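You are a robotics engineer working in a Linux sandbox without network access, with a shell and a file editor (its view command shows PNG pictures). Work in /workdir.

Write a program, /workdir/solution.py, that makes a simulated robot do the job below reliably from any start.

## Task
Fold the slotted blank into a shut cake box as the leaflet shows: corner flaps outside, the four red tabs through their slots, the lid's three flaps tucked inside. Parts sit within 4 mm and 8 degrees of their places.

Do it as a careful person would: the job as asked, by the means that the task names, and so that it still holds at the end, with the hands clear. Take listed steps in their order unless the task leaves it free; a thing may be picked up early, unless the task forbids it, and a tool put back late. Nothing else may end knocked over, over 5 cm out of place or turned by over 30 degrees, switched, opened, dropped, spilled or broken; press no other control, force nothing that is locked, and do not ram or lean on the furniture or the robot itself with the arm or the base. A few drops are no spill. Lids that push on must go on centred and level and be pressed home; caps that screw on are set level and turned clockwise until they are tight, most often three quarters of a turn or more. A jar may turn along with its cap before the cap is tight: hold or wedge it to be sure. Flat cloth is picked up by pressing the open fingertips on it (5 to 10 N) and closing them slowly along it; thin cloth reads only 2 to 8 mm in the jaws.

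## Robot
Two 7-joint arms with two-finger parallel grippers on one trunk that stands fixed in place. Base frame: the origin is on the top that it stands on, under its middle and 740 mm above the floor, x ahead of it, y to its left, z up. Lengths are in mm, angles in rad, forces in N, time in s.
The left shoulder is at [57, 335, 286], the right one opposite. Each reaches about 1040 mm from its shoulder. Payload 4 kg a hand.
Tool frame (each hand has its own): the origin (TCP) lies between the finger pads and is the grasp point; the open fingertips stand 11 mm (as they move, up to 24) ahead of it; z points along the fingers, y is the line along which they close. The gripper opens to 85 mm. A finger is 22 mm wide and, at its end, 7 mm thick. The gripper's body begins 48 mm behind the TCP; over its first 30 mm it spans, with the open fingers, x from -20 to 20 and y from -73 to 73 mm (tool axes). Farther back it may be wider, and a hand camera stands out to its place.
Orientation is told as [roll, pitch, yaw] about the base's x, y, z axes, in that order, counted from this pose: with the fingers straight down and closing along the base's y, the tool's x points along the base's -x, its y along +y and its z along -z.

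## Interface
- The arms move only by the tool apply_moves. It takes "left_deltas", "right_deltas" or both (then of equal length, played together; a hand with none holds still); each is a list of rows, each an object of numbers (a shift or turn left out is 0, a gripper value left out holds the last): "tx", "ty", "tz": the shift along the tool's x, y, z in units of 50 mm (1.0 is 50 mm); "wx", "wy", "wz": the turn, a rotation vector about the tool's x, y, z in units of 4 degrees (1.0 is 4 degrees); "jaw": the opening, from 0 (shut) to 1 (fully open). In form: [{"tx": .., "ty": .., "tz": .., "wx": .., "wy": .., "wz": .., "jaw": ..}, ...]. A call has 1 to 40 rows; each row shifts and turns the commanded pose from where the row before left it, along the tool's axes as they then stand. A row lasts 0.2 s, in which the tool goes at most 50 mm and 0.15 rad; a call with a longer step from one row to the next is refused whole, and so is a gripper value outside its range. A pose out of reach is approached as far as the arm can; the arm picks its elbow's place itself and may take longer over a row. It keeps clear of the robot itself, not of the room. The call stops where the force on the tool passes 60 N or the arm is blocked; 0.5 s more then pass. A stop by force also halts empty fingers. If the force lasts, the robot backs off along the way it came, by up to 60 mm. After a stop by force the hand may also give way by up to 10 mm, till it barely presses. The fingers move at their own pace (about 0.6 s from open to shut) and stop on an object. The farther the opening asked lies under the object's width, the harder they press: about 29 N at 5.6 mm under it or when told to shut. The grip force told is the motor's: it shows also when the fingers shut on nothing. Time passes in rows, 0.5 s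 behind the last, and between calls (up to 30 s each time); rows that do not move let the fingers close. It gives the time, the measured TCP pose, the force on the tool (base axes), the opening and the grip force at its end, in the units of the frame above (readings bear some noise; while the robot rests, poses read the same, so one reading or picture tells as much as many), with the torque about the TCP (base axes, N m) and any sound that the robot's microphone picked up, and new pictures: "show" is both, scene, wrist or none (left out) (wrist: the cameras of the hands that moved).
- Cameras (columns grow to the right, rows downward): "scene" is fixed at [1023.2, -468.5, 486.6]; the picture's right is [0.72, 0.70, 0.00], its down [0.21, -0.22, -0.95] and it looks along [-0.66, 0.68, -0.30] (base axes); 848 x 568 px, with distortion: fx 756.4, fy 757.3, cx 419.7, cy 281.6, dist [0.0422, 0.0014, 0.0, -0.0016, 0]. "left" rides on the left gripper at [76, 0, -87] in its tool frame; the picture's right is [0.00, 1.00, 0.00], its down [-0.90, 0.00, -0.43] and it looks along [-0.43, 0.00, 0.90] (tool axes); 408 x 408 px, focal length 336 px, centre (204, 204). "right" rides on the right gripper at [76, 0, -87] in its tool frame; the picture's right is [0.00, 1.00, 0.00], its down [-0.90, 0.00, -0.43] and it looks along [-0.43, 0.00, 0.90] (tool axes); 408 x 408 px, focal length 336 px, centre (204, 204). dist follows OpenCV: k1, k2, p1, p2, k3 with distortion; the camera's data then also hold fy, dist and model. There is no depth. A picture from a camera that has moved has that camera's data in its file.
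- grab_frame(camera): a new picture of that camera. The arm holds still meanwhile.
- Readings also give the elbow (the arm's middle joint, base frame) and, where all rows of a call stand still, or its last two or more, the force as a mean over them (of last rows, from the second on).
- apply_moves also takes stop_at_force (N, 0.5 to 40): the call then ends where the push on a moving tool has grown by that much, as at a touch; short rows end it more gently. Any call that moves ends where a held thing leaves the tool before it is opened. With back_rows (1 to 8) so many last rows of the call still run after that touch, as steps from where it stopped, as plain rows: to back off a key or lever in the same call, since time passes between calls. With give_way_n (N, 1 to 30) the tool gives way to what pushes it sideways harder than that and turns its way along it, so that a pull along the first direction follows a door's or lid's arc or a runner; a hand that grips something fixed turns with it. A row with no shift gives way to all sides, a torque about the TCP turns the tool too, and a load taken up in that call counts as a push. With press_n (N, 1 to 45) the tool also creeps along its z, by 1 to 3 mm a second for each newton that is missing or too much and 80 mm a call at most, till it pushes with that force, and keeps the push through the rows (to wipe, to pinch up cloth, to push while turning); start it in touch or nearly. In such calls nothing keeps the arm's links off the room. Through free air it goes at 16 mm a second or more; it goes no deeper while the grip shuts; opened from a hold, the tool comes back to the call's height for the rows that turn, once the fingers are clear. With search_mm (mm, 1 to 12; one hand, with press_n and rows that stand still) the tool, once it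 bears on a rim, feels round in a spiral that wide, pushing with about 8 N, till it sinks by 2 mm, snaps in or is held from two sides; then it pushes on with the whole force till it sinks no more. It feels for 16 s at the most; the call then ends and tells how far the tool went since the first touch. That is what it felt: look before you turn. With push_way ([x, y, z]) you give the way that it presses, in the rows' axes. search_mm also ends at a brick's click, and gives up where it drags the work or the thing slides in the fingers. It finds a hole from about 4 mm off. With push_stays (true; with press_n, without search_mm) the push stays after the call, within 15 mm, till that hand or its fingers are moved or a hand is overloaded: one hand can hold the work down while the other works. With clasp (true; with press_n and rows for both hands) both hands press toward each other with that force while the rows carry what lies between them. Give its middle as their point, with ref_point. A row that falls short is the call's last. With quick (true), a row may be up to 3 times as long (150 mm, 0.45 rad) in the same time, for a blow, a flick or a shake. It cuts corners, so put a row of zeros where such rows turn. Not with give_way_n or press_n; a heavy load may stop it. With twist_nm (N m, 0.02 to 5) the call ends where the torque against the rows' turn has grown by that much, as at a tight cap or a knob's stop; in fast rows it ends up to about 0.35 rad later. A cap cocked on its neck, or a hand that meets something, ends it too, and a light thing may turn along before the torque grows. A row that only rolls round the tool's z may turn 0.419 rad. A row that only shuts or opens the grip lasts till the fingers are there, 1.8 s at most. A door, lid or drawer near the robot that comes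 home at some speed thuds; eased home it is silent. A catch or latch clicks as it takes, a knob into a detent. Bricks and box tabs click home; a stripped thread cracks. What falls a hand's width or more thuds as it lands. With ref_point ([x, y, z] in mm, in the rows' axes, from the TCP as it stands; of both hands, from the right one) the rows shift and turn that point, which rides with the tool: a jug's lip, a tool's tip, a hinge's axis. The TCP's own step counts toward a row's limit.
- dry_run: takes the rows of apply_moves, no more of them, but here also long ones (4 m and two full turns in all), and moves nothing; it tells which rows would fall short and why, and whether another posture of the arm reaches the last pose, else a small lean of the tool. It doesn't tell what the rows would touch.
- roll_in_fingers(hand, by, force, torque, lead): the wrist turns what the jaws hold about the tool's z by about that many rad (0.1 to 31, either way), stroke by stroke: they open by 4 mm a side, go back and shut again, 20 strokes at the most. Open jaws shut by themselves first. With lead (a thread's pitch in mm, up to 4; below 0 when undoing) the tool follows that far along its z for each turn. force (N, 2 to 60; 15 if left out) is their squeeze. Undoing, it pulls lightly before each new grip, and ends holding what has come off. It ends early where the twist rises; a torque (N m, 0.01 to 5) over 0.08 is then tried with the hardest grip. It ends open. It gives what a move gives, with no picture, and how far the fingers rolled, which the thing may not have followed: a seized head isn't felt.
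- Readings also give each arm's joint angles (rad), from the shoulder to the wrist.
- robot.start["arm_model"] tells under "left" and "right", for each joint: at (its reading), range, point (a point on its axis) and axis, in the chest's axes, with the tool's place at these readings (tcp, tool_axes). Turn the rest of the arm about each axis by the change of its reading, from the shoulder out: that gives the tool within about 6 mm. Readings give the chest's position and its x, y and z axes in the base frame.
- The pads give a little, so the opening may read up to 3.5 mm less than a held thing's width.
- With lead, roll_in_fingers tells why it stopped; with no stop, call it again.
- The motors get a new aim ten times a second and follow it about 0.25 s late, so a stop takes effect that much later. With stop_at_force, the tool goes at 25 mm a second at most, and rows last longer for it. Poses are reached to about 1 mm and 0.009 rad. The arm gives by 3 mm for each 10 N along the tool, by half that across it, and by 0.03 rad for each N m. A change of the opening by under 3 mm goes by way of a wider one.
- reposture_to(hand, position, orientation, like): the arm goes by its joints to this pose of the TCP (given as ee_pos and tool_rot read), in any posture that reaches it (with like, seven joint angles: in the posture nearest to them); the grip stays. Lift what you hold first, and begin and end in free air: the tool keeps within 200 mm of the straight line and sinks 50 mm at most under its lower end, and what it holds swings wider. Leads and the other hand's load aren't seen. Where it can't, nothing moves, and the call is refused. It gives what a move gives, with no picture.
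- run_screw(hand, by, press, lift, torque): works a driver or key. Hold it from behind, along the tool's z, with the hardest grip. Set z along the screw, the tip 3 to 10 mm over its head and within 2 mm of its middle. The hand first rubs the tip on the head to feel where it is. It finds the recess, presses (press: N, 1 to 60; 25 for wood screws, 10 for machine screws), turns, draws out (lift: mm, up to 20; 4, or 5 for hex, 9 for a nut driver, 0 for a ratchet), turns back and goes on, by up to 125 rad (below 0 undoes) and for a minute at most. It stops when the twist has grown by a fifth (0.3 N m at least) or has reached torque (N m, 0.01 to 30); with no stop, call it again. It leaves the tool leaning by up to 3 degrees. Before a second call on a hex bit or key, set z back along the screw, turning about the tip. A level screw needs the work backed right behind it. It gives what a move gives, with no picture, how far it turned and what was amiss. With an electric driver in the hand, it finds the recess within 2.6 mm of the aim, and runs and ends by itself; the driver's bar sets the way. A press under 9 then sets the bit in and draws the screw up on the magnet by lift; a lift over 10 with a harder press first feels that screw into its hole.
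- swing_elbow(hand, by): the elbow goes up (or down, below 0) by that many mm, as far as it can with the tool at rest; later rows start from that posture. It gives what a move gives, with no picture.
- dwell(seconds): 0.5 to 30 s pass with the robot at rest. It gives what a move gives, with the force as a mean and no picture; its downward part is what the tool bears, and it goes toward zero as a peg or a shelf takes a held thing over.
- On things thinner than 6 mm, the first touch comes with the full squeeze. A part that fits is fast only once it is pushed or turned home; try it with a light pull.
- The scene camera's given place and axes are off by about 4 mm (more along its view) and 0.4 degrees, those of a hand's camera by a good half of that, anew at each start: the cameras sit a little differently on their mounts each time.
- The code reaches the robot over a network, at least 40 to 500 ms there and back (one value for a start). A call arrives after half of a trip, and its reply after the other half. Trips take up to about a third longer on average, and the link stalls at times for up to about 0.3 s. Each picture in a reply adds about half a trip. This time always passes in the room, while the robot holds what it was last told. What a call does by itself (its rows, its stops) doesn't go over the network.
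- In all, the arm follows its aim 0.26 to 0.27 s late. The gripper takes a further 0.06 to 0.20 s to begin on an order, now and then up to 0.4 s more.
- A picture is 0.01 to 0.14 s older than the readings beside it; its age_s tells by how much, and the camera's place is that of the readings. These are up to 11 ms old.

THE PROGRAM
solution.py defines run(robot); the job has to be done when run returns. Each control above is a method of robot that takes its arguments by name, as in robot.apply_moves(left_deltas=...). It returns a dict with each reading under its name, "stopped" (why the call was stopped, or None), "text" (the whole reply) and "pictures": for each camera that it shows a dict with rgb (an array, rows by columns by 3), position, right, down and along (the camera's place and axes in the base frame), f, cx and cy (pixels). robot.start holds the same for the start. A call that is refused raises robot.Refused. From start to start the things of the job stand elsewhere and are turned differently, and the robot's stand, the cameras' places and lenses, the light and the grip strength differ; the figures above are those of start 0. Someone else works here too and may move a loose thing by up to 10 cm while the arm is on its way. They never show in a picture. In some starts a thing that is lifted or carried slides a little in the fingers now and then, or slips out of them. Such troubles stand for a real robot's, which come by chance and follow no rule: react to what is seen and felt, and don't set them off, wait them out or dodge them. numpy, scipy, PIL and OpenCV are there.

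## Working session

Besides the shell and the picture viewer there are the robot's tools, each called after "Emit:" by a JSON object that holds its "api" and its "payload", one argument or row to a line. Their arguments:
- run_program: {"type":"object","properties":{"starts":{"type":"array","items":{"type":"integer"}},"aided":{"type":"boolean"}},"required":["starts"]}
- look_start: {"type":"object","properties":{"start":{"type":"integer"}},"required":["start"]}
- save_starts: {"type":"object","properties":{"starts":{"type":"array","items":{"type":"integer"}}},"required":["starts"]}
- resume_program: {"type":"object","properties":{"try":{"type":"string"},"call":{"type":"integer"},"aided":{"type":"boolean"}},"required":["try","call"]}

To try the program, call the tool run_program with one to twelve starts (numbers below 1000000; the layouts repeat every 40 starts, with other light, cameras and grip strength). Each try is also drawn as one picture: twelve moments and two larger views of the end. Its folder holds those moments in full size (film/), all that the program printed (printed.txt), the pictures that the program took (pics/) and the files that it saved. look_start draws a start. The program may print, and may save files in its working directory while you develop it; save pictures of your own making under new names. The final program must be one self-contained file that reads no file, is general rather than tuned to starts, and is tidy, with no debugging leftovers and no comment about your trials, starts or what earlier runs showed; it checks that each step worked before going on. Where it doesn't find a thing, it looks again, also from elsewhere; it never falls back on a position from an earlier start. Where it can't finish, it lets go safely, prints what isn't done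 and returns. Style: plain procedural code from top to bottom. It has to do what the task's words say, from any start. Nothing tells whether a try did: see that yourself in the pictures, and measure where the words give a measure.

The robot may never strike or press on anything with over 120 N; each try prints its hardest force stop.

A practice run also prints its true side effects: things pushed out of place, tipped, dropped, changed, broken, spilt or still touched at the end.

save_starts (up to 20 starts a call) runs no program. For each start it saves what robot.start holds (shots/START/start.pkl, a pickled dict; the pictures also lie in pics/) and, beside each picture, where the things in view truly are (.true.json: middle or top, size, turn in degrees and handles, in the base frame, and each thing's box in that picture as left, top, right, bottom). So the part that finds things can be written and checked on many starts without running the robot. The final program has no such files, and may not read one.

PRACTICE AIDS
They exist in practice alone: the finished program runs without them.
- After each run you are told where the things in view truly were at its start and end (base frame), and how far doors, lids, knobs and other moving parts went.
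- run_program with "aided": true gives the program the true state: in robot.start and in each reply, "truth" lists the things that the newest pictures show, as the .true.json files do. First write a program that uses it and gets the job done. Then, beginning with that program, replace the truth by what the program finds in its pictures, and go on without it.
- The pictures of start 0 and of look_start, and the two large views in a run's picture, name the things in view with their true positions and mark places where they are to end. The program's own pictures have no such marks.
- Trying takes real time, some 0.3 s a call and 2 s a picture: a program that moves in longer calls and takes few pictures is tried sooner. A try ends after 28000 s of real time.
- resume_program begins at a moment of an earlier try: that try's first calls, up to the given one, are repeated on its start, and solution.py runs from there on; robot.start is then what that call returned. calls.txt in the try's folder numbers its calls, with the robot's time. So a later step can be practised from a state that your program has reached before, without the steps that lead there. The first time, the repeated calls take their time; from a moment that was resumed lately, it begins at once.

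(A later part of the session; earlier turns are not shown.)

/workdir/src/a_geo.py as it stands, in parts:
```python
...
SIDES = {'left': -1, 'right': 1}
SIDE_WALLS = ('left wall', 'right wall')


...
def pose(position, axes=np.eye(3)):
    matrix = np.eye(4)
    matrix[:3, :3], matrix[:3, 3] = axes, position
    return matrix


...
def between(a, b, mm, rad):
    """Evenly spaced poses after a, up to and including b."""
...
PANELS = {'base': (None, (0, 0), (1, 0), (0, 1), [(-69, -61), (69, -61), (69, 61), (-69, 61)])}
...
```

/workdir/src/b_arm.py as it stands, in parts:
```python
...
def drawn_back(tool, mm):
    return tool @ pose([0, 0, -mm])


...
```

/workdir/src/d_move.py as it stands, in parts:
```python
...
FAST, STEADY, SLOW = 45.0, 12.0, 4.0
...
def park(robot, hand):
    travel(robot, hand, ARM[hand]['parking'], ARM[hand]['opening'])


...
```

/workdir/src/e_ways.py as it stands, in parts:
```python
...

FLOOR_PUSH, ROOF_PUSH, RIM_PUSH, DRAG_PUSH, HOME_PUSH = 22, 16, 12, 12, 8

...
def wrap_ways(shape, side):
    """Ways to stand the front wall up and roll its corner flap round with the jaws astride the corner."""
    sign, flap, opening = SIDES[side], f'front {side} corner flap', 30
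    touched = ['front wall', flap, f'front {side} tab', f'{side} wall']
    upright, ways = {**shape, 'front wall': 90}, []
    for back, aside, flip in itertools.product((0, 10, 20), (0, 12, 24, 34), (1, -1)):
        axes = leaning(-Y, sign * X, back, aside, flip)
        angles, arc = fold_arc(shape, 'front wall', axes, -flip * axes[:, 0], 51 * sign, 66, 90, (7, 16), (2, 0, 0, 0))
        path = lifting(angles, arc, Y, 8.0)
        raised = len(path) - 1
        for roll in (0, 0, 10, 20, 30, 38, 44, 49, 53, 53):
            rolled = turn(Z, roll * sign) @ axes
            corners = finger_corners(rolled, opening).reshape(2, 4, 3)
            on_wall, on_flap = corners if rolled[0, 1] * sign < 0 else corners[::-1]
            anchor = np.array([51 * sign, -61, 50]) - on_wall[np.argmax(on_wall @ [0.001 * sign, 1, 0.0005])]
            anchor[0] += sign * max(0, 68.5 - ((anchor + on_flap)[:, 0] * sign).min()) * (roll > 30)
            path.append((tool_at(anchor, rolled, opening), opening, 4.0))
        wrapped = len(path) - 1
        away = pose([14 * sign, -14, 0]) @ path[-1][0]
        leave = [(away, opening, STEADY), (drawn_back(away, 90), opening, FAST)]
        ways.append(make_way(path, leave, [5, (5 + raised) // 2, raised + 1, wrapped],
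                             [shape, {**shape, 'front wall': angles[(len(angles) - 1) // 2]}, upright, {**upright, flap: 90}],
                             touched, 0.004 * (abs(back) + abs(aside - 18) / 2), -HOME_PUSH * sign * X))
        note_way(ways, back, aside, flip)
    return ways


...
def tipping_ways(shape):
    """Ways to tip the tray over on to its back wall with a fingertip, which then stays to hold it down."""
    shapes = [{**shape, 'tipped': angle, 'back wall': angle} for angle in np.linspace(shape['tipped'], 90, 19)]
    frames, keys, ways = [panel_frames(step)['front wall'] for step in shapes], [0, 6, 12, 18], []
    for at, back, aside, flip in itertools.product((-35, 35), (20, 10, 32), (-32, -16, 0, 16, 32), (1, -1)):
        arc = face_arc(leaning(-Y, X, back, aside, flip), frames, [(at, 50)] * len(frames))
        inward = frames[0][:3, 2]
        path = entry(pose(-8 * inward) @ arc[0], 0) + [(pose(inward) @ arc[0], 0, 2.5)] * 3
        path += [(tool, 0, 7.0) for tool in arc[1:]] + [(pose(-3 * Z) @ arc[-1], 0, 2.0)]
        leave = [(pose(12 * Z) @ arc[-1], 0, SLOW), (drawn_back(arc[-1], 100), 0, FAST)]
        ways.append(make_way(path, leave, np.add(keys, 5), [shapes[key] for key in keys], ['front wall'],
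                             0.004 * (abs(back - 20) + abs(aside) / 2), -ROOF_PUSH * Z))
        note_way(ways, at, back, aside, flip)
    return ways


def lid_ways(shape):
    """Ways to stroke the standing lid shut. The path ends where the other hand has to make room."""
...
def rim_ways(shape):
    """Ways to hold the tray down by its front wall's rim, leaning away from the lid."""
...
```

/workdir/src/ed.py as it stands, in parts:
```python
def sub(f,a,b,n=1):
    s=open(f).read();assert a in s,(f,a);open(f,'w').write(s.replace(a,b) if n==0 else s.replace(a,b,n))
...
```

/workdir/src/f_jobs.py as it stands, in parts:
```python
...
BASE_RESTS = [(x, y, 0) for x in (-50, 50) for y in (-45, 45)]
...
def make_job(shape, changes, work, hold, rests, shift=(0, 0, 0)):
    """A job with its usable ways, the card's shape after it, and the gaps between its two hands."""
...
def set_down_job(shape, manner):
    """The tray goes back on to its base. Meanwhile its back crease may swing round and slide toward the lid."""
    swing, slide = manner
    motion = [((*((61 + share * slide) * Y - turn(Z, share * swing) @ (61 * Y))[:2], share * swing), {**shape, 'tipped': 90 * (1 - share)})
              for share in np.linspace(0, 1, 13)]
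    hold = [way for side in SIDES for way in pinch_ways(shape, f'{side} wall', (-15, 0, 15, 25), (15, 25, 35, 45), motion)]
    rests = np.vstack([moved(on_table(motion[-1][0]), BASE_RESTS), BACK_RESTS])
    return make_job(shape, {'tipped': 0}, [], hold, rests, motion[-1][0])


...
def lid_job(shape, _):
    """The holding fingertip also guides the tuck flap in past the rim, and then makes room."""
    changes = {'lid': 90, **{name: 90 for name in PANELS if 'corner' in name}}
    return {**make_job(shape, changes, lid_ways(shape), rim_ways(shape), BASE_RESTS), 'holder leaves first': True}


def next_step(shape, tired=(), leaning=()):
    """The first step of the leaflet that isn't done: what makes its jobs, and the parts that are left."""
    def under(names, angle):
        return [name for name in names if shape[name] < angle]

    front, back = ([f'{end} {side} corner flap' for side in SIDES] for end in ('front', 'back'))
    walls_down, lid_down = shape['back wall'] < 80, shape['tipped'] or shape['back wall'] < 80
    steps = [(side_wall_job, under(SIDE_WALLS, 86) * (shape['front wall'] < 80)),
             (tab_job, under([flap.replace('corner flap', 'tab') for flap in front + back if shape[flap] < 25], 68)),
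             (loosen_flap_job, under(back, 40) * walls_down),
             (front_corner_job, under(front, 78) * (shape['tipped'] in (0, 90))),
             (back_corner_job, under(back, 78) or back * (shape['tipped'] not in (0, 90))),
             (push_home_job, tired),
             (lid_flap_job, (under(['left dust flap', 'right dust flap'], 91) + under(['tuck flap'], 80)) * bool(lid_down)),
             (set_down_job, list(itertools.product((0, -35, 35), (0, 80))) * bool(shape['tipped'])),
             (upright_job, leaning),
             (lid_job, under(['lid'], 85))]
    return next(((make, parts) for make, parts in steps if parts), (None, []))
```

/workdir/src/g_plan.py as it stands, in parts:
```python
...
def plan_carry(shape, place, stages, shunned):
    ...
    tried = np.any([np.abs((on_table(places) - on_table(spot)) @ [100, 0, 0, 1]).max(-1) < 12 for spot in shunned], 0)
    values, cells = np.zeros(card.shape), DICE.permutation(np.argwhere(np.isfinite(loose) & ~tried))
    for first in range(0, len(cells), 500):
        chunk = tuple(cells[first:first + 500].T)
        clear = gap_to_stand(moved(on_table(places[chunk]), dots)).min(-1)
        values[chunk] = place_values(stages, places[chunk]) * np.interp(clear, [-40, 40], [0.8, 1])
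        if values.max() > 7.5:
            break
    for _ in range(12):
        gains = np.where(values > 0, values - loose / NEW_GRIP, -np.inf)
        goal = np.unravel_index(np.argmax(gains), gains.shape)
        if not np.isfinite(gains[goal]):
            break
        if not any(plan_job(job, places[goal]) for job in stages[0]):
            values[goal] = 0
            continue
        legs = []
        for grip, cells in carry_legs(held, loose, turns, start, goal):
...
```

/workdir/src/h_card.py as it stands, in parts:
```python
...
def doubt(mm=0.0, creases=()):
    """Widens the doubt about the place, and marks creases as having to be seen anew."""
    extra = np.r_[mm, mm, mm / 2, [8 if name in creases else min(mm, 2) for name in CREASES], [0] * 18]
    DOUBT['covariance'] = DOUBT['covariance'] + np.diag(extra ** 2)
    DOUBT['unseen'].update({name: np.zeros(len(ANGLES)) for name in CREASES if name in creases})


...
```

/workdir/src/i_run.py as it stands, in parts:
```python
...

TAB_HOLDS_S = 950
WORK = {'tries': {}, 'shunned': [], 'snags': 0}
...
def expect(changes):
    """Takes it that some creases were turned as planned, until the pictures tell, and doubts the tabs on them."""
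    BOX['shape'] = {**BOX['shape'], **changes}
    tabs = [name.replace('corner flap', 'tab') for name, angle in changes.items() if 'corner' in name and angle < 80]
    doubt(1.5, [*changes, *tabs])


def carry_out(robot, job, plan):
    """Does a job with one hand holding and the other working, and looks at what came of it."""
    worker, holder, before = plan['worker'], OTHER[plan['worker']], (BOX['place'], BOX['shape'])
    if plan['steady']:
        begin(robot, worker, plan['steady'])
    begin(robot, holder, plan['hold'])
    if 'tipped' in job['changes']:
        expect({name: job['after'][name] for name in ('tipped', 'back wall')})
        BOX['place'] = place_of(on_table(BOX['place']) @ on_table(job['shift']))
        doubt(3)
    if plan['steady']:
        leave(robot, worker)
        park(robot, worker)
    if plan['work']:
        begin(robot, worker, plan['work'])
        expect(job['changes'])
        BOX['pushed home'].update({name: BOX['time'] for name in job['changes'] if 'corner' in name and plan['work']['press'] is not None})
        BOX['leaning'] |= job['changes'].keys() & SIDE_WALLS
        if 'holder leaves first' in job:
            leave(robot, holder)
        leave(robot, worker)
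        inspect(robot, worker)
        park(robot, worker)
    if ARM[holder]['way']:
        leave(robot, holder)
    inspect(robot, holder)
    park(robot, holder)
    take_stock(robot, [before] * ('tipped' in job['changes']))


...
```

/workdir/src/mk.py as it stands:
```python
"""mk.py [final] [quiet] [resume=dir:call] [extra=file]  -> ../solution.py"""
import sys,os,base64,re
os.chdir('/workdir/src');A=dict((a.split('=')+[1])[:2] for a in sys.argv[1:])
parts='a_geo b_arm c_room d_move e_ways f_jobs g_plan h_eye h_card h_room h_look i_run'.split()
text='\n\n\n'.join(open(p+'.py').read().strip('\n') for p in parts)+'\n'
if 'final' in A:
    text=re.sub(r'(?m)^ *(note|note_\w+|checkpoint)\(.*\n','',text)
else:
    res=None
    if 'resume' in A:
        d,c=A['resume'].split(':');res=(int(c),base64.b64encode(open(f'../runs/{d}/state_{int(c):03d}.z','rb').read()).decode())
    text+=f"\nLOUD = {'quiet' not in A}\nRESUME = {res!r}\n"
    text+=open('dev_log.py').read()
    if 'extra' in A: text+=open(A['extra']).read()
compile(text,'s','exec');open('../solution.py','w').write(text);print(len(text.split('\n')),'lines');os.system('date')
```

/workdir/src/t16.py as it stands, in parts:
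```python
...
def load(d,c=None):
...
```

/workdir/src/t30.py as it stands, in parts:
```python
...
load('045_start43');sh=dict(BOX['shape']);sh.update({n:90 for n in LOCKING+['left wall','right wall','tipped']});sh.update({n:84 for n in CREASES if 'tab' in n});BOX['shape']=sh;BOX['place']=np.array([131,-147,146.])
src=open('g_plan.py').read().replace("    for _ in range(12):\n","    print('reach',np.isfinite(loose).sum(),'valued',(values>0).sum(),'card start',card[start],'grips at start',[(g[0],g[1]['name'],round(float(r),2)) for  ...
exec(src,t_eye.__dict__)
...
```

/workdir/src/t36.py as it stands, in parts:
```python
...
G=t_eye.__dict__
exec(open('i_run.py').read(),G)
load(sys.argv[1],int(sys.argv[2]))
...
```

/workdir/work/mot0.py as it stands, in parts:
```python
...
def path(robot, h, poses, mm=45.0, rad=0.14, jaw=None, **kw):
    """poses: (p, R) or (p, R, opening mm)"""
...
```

View /workdir/runs/047_start62/map2.png

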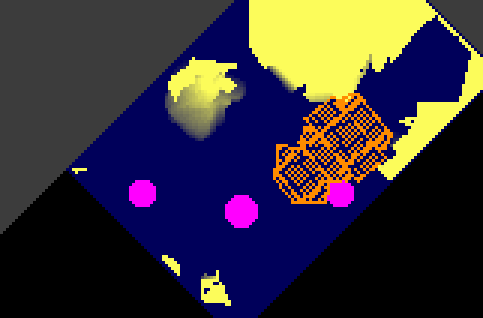

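```bash
cd /workdir/src; cat > /tmp/e3.py <<'E'
import sys; sys.path.insert(0,'/workdir/src')
from ed import *
sub('e_ways.py',"DRAG_PUSH, HOME_PUSH = 22, 16, 12, 12, 8","DRAG_PUSH, HOME_PUSH = 22, 16, 12, 12, 10")
sub('e_ways.py',"""    for back, aside, flip in itertools.product((0, 10, 20), (0, 12, 24, 34), (1, -1)):
""","""    leans = [(0, 0), (4, 12), *itertools.product((10, 20), (0, 12, 24, 34))]
    for (back, aside), flip in itertools.product(leans, (1, -1)):
""")
sub('e_ways.py',"""        path += [(tool, 0, 7.0) for tool in arc[1:]] + [(pose(-3 * Z) @ arc[-1], 0, 2.0)]
        leave = [(pose(12 * Z) @ arc[-1], 0, SLOW), (drawn_back(arc[-1], 100), 0, FAST)]
""","""        seated = pose((3 + abs(aside) / 4.5) * Y) @ arc[-1]
        path += [(tool, 0, 7.0) for tool in arc[1:]] + [(pose(-2 * Z) @ seated, 0, 2.0), (pose(-3 * Z) @ seated, 0, 2.0)]
        leave = [(pose(12 * Z) @ seated, 0, SLOW), (drawn_back(seated, 100), 0, FAST)]
""")
sub('e_ways.py','''    """Ways to tip the tray over on to its back wall with a fingertip, which then stays to hold it down."""''',
'''    """Ways to tip the tray over on to its back wall with a fingertip, which draws it home and stays to hold it down."""''')
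sub('a_geo.py',"SIDE_WALLS = ('left wall', 'right wall')\n","""SIDE_WALLS = ['left wall', 'right wall']
FRONT_FLAPS = ['front left corner flap', 'front right corner flap']
BACK_FLAPS = ['back left corner flap', 'back right corner flap']
""")
sub('f_jobs.py',"    return make_job(shape, {'tipped': 0}, [], hold, rests, motion[-1][0])","    return {**make_job(shape, {'tipped': 0}, [], hold, rests, motion[-1][0]), 'checks': FRONT_FLAPS + BACK_FLAPS}")
sub('f_jobs.py',"""    changes = {'lid': 90, **{name: 90 for name in PANELS if 'corner' in name}}
    return {**make_job(shape, changes, lid_ways(shape), rim_ways(shape), BASE_RESTS), 'holder leaves first': True}""",
"""    job = make_job(shape, {'lid': 90}, lid_ways(shape), rim_ways(shape), BASE_RESTS)
    return {**job, 'holder leaves first': True, 'checks': FRONT_FLAPS + BACK_FLAPS}""")
between('f_jobs.py',"    front, back = ([f'{end}","    return next(((make","""    walls_down, lid_down = shape['back wall'] < 80, shape['tipped'] > 0 or shape['back wall'] < 80
    at_rest = shape['tipped'] in (0, 90)
    tabs = [flap.replace('corner flap', 'tab') for flap in under(FRONT_FLAPS + BACK_FLAPS, 25)]
    steps = [(side_wall_job, shape['front wall'] < 80 and under(SIDE_WALLS, 86)),
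             (tab_job, under(tabs, 68)),
             (loosen_flap_job, walls_down and under(BACK_FLAPS, 40)),
             (front_corner_job, at_rest and under(FRONT_FLAPS, 78)),
             (back_corner_job, under(BACK_FLAPS, 78) or not at_rest and BACK_FLAPS),
             (push_home_job, tired),
             (lid_flap_job, lid_down and under(['left dust flap', 'right dust flap'], 91) + under(['tuck flap'], 80)),
             (set_down_job, shape['tipped'] and list(itertools.product((0, -35, 35), (0, 80)))),
             (upright_job, leaning),
             (lid_job, under(['lid'], 85))]
""")
sub('g_plan.py',"    for _ in range(12):\n        gains","    for _ in range(45):\n        gains")
sub('i_run.py',"""        expect(job['changes'])
""","""        expect(job['changes'])
""")
sub('i_run.py',"""    if plan['steady']:
        leave(robot, worker)
        park(robot, worker)
""","""    doubt(0, job.get('checks', ()))
    if plan['steady']:
        leave(robot, worker)
        park(robot, worker)
""")
E
python /tmp/e3.py; python mk.py; cat > t37.py <<'E'
import glob,re,sys,numpy as np
rows=[]
for d in sorted(glob.glob('/workdir/runs/04[2-7]*')):
    import pickle
    L=open(d+'/log.txt').read().split('\n');T={}
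    for l in L:
        w=l.split()
        if len(w)>2 and w[0].isdigit(): T[int(w[0])]=float(w[1])
    ks=sorted(T);hist={}
    for f in sorted(glob.glob(d+'/shot_*')):
        s=pickle.load(open(f,'rb'));t=np.interp(s['call'],ks,[T[k] for k in ks])
        for n,a in s['now'].items():
            if 'corner' in n:
                h=hist.setdefault(n,[])
                if not h or h[-1][1]!=a: h.append((t,a))
    for n,h in hist.items():
        t0=None;out=[]
        for (t,a),(tp,ap) in zip(h[1:],h):
            if a>85 and a>ap+0.8: t0,a0=t,a
            if t0 is not None and a>85 and a0>90.3: rows.append((n[0]=='f',t-t0,a))
            if t0 is not None and a<80 and ap>85: print(d[-11:],n,'popped after %.0f s from %.1f, last %.1f'%(t-t0,a0,ap));t0=None
R=np.array(rows)
for f in (1,0):
    print('front' if f else 'back',[(lo,*np.percentile(R[(R[:,0]==f)&(R[:,1]>=lo)&(R[:,1]<lo+150),2],[0,50]).round(1)) for lo in range(0,1500,150) if ((R[:,0]==f)&(R[:,1]>=lo)&(R[:,1]<lo+150)).any()])
E
python t37.py | sed 's/np.float64//g'
```

```text
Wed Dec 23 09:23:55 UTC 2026
2284 lines
042_start28 front right corner flap popped after 128 s from 86.6, last 86.5Traceback (most recent call last):
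  File "/workdir/src/t37.py", line 5, in <module>
    L=open(d+'/log.txt').read().split('\n');T={}
      ~~~~^^^^^^^^^^^^^^
FileNotFoundError: [Errno 2] No such file or directory: '/workdir/runs/043_start3/log.txt'
```

```bash
cd /workdir/src; sed -i "s#runs/04\[2-7\]\*#runs/04[2567]*#" t37.py; python t37.py | sed 's/np.float64//g'
```

```text
042_start28 front right corner flap popped after 128 s from 86.6, last 86.5
045_start48 front left corner flap popped after 106 s from 87.0, last 86.7
046_start54 back left corner flap popped after 574 s from 88.4, last 87.2
047_start65 front right corner flap popped after 176 s from 87.1, last 86.5
front [(0, (89.9), (90.6)), (150, (89.2), (89.9)), (300, (88.6), (89.2)), (450, (88.1), (88.6)), (600, (87.5), (88.6)), (750, (87.4), (87.9)), (900, (86.8), (87.5)), (1050, (86.8), (86.8))]
back [(0, (89.8), (90.6)), (150, (89.2), (89.8)), (300, (88.9), (89.3)), (450, (88.6), (89.1)), (600, (88.4), (88.8)), (750, (87.9), (88.6)), (900, (87.3), (88.8)), (1050, (87.0), (88.6)), (1200, (88.2), (88.4)), (1350, (87.9), (88.0))]
```

```bash
cd /workdir/src; sed -i 's/^TAB_HOLDS_S = 950/TAB_HOLDS_S = 820/' i_run.py; python mk.py final; awk 'length>128 {print FILENAME":"FNR": "length}' a_geo.py b_arm.py c_room.py d_move.py e_ways.py f_jobs.py g_plan.py h_*.py i_run.py | wc -l; awk 'length>120' ../solution.py | wc -l; awk 'length>130 {print FNR": "$0}' ../solution.py; python -m pyflakes ../solution.py 2>&1 | head; grep -n "note\|checkpoint" ../solution.py
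```

```text
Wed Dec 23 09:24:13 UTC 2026
2096 lines
15
55
239:     return first - twin * np.copysign(np.pi, signs[0]), np.where(twin, -middle, middle), last - twin * np.copysign(np.pi, signs[-1])
492:     route = route[:1] + [step for a, b in zip(route, route[1:]) for step in np.linspace(a, b, int(joint_distance(a, b) / 130) + 2)[1:]]
698:         tools = [tool_at(root * [1, 1, 0] + reach * out + height * Z - shift, axes) for reach, height in sweep + [(-12, 4), (-1, 24)]]
793:         ways.append(make_way(path, [(pose(14 * Z) @ tool, 0, 7.0), path[0]], [0, 1, 3], [shape, shape, {**shape, 'lid': 84}], ['front wall', 'lid', 'tuck flap'],
900:     work = [way for spot, backs, asides in ((43, (0, -8, 6), (-16, 0)), (41, (0, -8, 6), (16,)), (43, (0, -8), (-32,)), (39, (0, -8), (32,)))
951:     motion = [((*((61 + share * slide) * Y - turn(Z, share * swing) @ (61 * Y))[:2], share * swing), {**shape, 'tipped': 90 * (1 - share)})
1569:         needed = 30 + 0.05 * np.ptp(scores) if crease in DOUBT['unseen'] else 80 + 270 * (view['camera'] in HANDS) + 0.25 * np.ptp(scores)
1960:         BOX['pushed home'].update({name: BOX['time'] for name in job['changes'] if 'corner' in name and plan['work']['press'] is not None})
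python3.13: No module named pyflakes
```

```bash
cd /workdir/src; awk 'length>120 && !/^ *note/ {print FILENAME":"FNR":"$0}' a_geo.py b_arm.py c_room.py d_move.py e_ways.py f_jobs.py g_plan.py h_eye.py h_card.py h_room.py h_look.py i_run.py; cp -r /workdir/src /workdir/work/src_before_tidy
```

```text
a_geo.py:99:PANELS['tuck flap'] = ('lid', (0, 120), (1, 0), (0, 1), [(-63, 0), (63, 0), (63, 13), (56.5, 19.6), (-56.5, 19.6), (-63, 13)])
a_geo.py:101:    PANELS[f'{side} wall'] = ('base', (69 * sign, 0), (0, 1), (sign, 0), [(-59.7, 0), (59.7, 0), (59.7, 66.7), (-59.7, 66.7)])
b_arm.py:91:    return first - twin * np.copysign(np.pi, signs[0]), np.where(twin, -middle, middle), last - twin * np.copysign(np.pi, signs[-1])
c_room.py:82:    changes = np.array(list(itertools.product((0, -60, 60), (0, -60, -120, 60), (0, -30), (0, -35, -70, 35, 70), (0, -45, 45))))
c_room.py:87:    arm['parking'] = tools[np.argmax(tool_rooms(hand, tools, 'fixed').clip(-3, 0.8) - upright - np.abs(changes).sum(1) / 600)]
d_move.py:96:    route = route[:1] + [step for a, b in zip(route, route[1:]) for step in np.linspace(a, b, int(joint_distance(a, b) / 130) + 2)[1:]]
e_ways.py:86:        path += ([(tool, 0, STEADY) for tool in home + home[::-1]] + [(arc[-1], 0, SLOW)] * (1 + linger)) * (strokes - 1)
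e_ways.py:107:        tools = [tool_at(root * [1, 1, 0] + reach * out + height * Z - shift, axes) for reach, height in sweep + [(-12, 4), (-1, 24)]]
e_ways.py:110:        ways.append(make_way(path, leave, [2, 7], [shape] * 2, [tab, flap, f'{end} wall'], 0.004 * (abs(back) + abs(aside) / 2)))
e_ways.py:137:                             [shape, {**shape, 'front wall': angles[(len(angles) - 1) // 2]}, upright, {**upright, flap: 90}],
e_ways.py:148:    return [tool_at(moved(frame, [[*spot, -1]])[0] - leading - frame[:3, 2] * ((corners - leading) @ frame[:3, 2]).max(), axes)
e_ways.py:162:                             [shape, shapes[0], {**shape, flap: 90}], [flap, f'{corner} tab', f'{end} wall', f'{side} wall'],
e_ways.py:177:        path += [(tool, 0, 7.0) for tool in arc[1:]] + [(pose(-2 * Z) @ seated, 0, 2.0), (pose(-3 * Z) @ seated, 0, 2.0)]
e_ways.py:187:    shapes = [{**shape, 'lid': angle} for angle in np.r_[np.linspace(min(shape['lid'], 60), 72, 9), 77, 81, 85, 88, 91, 93]]
e_ways.py:191:        path = entry(pose(12 * Y) @ arc[0], 0) + [(tool, 0, 7.0) for tool in arc[:9]] + [(tool, 0, 3.0) for tool in arc[9:12]]
e_ways.py:205:        tool = tool_at(np.array([at, -54.5 - finger_corners(axes)[:, 1].max(), 63 + 7 * np.sin(np.radians(abs(aside)))]), axes)
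e_ways.py:207:        ways.append(make_way(path, [(pose(14 * Z) @ tool, 0, 7.0), path[0]], [0, 1, 3], [shape, shape, {**shape, 'lid': 84}], ['front wall', 'lid', 'tuck flap'],
e_ways.py:214:              for lean in (0, 18, 36) for toward in range(0, 360, 45) for roll in range(0, 360, 90) if lean or toward < 90]
e_ways.py:230:            ways.append({'path': path, 'leave': [(pose(14 * Z) @ tool, 0, 7.0), path[0]], 'keys': np.array([path[0][0], tool]),
e_ways.py:231:                         'opening': 0, 'room': (gap - 4) / 6, 'cost': cost + 0.2 * np.arccos(-axes[2, 2]), 'press': -force * Z})
e_ways.py:252:        way['keys'] = np.array([way['path'][0][0]] + [way['leave'][-1][0]] * (len(keys) > 1) + [tools[key] for key in keys])
f_jobs.py:20:    dots = [moved(on_table(np.multiply(share, shift)), card_dots(blend(shape, after, share))) for share in (0, 0.3, 0.6, 1)]
f_jobs.py:21:    job = {'work': work, 'hold': hold, 'changes': changes, 'after': after, 'shift': shift, 'rests': np.array(rests, float),
f_jobs.py:35:    work = fold_ways(shape, wall, (-38, 0, 38), 66.3, 165, 92, (9, 11), (0, 10, 20, -10), linger=12 + 25 * (shape[wall] > 70))
f_jobs.py:49:    work = [way for spot, backs, asides in ((43, (0, -8, 6), (-16, 0)), (41, (0, -8, 6), (16,)), (43, (0, -8), (-32,)), (39, (0, -8), (32,)))
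f_jobs.py:65:        return make_job(shape, {flap: 90}, work, press_ways([shape], 'front wall', ROOF_SPOTS, 0, ROOF_PUSH), BACK_RESTS)
f_jobs.py:80:        return make_job(shape, {flap: 90}, work, press_ways([shape], 'front wall', ROOF_SPOTS, 0, ROOF_PUSH), BACK_RESTS)
f_jobs.py:100:    motion = [((*((61 + share * slide) * Y - turn(Z, share * swing) @ (61 * Y))[:2], share * swing), {**shape, 'tipped': 90 * (1 - share)})
f_jobs.py:102:    hold = [way for side in SIDES for way in pinch_ways(shape, f'{side} wall', (-15, 0, 15, 25), (15, 25, 35, 45), motion)]
g_plan.py:14:    return np.minimum(rooms, [way['room'] for way in ways]), tools[:, :, -1, :3, 3] - WRIST_TO_TCP * tools[:, :, -1, :3, 2]
g_plan.py:111:            pinches += pinch_ways(shape, f'{side} wall', (-20, 15), (25, 42) if shape['tipped'] else (-36, -18, 0, 18, 36))
g_plan.py:156:        values[going] += weight * (np.clip(scores, 0, 1.2) ** 2).sum(0) + 6 * (weight == 1) * scores.max(0).clip(0, 1.1) ** 2
g_plan.py:173:    low, high = np.minimum(-1, (np.array([10, -330]) - place[:2]) // 25), np.maximum(1, (np.array([430, 330]) - place[:2]) // 25)
g_plan.py:188:        rooms[(slice(None), *chunk)] = np.hstack([way_rooms(hand, ways, on_table(places[chunk]))[0] for hand in HANDS]).T
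h_eye.py:31:    shares = cv2.GaussianBlur(lens['tints'] + 5 * LENS['scene']['tints'] / LENS['scene']['tints'].sum(), (0, 0), 1) ** 0.4
h_eye.py:60:    finger = [(11.5, half - 1, tip + 0.5), (11.5, half + 8, tip + 0.5), (13, half + 14, tip - 9), (13, half + 16, tip - 46),
h_eye.py:107:    lit = free * (1 - view['solid']) * (view['rgb'][..., 1] > 30 + 35 * view['arms']) * (LENS[view['camera']]['tints'].sum() > 90)
h_card.py:19:    holes = [[(y, 8.7), (y + 7.7, 8.7), (y + 7.7, 30.3), (y, 30.3)] for y in (-32.9, 25.2) if name in ('left wall', 'right wall')]
h_card.py:56:    rays = np.pad((pixels.reshape(-1, 2) - view['centre']) / view['f'], ((0, 0), (0, 1)), constant_values=1).astype('f4')
h_card.py:63:        for face, depth in ((2 if dark_inside and not outer else outer, near), (2, np.minimum(np.maximum(closest, near), far))):
h_card.py:93:    angle = 90 if crease in LOCKING and angle > 81 else 0 if crease == 'back wall' and angle < 10 else min(max(angle, -2), 128)
h_card.py:111:    return crease not in DOUBT['unseen'] and sum(BOX['shape'][name] == 90 for name in LOCKING if rides_on(name, crease)) == 3
h_card.py:154:    shown = (depths > 40) & (sample(view['open'], pixels[:, None] + np.array([[-5], [0], [5]]) * normals[:, None]).min(1) > 0.5)
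h_card.py:243:        needed = 30 + 0.05 * np.ptp(scores) if crease in DOUBT['unseen'] else 80 + 270 * (view['camera'] in HANDS) + 0.25 * np.ptp(scores)
h_room.py:15:    x, ahead, under = local[..., 0] + margin, TABLE_HALF[1] - local[..., 1] - margin, SHELF_HEIGHT - local[..., 2] - margin
h_room.py:23:    top, beside, colours = np.zeros(plane.shape[:2], 'f4'), np.zeros(plane.shape[:2], 'f4'), np.zeros((*plane.shape[:2], 4))
h_room.py:59:        clear |= (cast(view, pixels, frames_at(BOX['place'], BOX['shape']))[0] > 0) & (view['looks'][..., NOTHING] < 0.5)
h_room.py:84:        filled &= cKDTree(moved(on_table(BOX['place']), card_dots(BOX['shape']))).query(cells, distance_upper_bound=30)[0] > 14
h_look.py:12:    """How much of the card's visible surface fits a view, with the blank shifted from a place by each of some shifts."""
h_look.py:38:    tan = sum(sample(view['looks'], project(view, spots)[0])[..., TAN] for view in views).clip(0, 1) * (ROOM['table'][..., 0] > 0)
h_look.py:44:    errors, covariance, found = np.concatenate([LENS[camera]['error'] for camera in CAMERAS]), DOUBT['covariance'].copy(), []
h_look.py:156:            view = {'camera': hand, 'pose': tool @ CAMERA_MOUNT, 'f': 336, 'centre': 204, 'open': np.ones((330, 408), 'f4')}
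i_run.py:32:    if way['press'] is not None and not press(robot, hand, arm['ground'][:3, :3] @ way['press'], idle) and way['press'][2]:
i_run.py:67:        BOX['pushed home'].update({name: BOX['time'] for name in job['changes'] if 'corner' in name and plan['work']['press'] is not None})
i_run.py:147:    return [flap for flap, time in BOX['pushed home'].items() if BOX['time'] - time > TAB_HOLDS_S], sorted(BOX['leaning'])
```

```bash
cd /workdir; ls; cd src; ls; wc -l *.py | tail -60; wc -l ../solution.py
```

```text
mk.sh
pics
runs
shots
solution.py
src
start0
work
a_geo.py
b_arm.py
c_room.py
d_move.py
dev_fake.py
dev_log.py
dev_room.py
dev_truth.py
e_ways.py
ed.py
f1.txt
f_jobs.py
g_plan.py
h_card.py
h_eye.py
h_look.py
h_room.py
i_run.py
lg
mk.py
sm
t1.py
t10.py
t11.py
t12.py
t13.py
t14.py
t15.py
t16.py
t17.py
t18.py
t19.py
t2.py
t20.py
t21.py
t22.py
t23.py
t24.py
t25.py
t26.py
t27.py
t28.py
t29.py
t3.py
t30.py
t31.py
t32.py
t33.py
t34.py
t35.py
t36.py
t37.py
t4.py
t5.py
t6.py
t7.py
t8.py
t9.py
t_eye.py
t_load.py
t_plan.py
t_tip.py
x1.py
x2.py
x_bench.py
x_drag.py
x_loosen.py
x_probe.py
x_survey.py
    90 dev_truth.py
   267 e_ways.py
     4 ed.py
   136 f_jobs.py
   222 g_plan.py
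   291 h_card.py
   117 h_eye.py
   187 h_look.py
    94 h_room.py
   207 i_run.py
    15 mk.py
    11 t1.py
     8 t10.py
     9 t11.py
    15 t12.py
    20 t13.py
     6 t14.py
     6 t15.py
     9 t16.py
     9 t17.py
    20 t18.py
    20 t19.py
    11 t2.py
    10 t20.py
    11 t21.py
    12 t22.py
     8 t23.py
    18 t24.py
    35 t25.py
    22 t26.py
    15 t27.py
    10 t28.py
    18 t29.py
    35 t3.py
     8 t30.py
    15 t31.py
    14 t32.py
    10 t33.py
    18 t34.py
    14 t35.py
    21 t36.py
    24 t37.py
    38 t4.py
    12 t5.py
    20 t6.py
    30 t7.py
     7 t8.py
    11 t9.py
    36 t_eye.py
    10 t_load.py
    15 t_plan.py
    24 t_tip.py
    57 x1.py
    29 x2.py
    36 x_bench.py
    22 x_drag.py
    25 x_loosen.py
    29 x_probe.py
     8 x_survey.py
  3325 total
2095 ../solution.py
```

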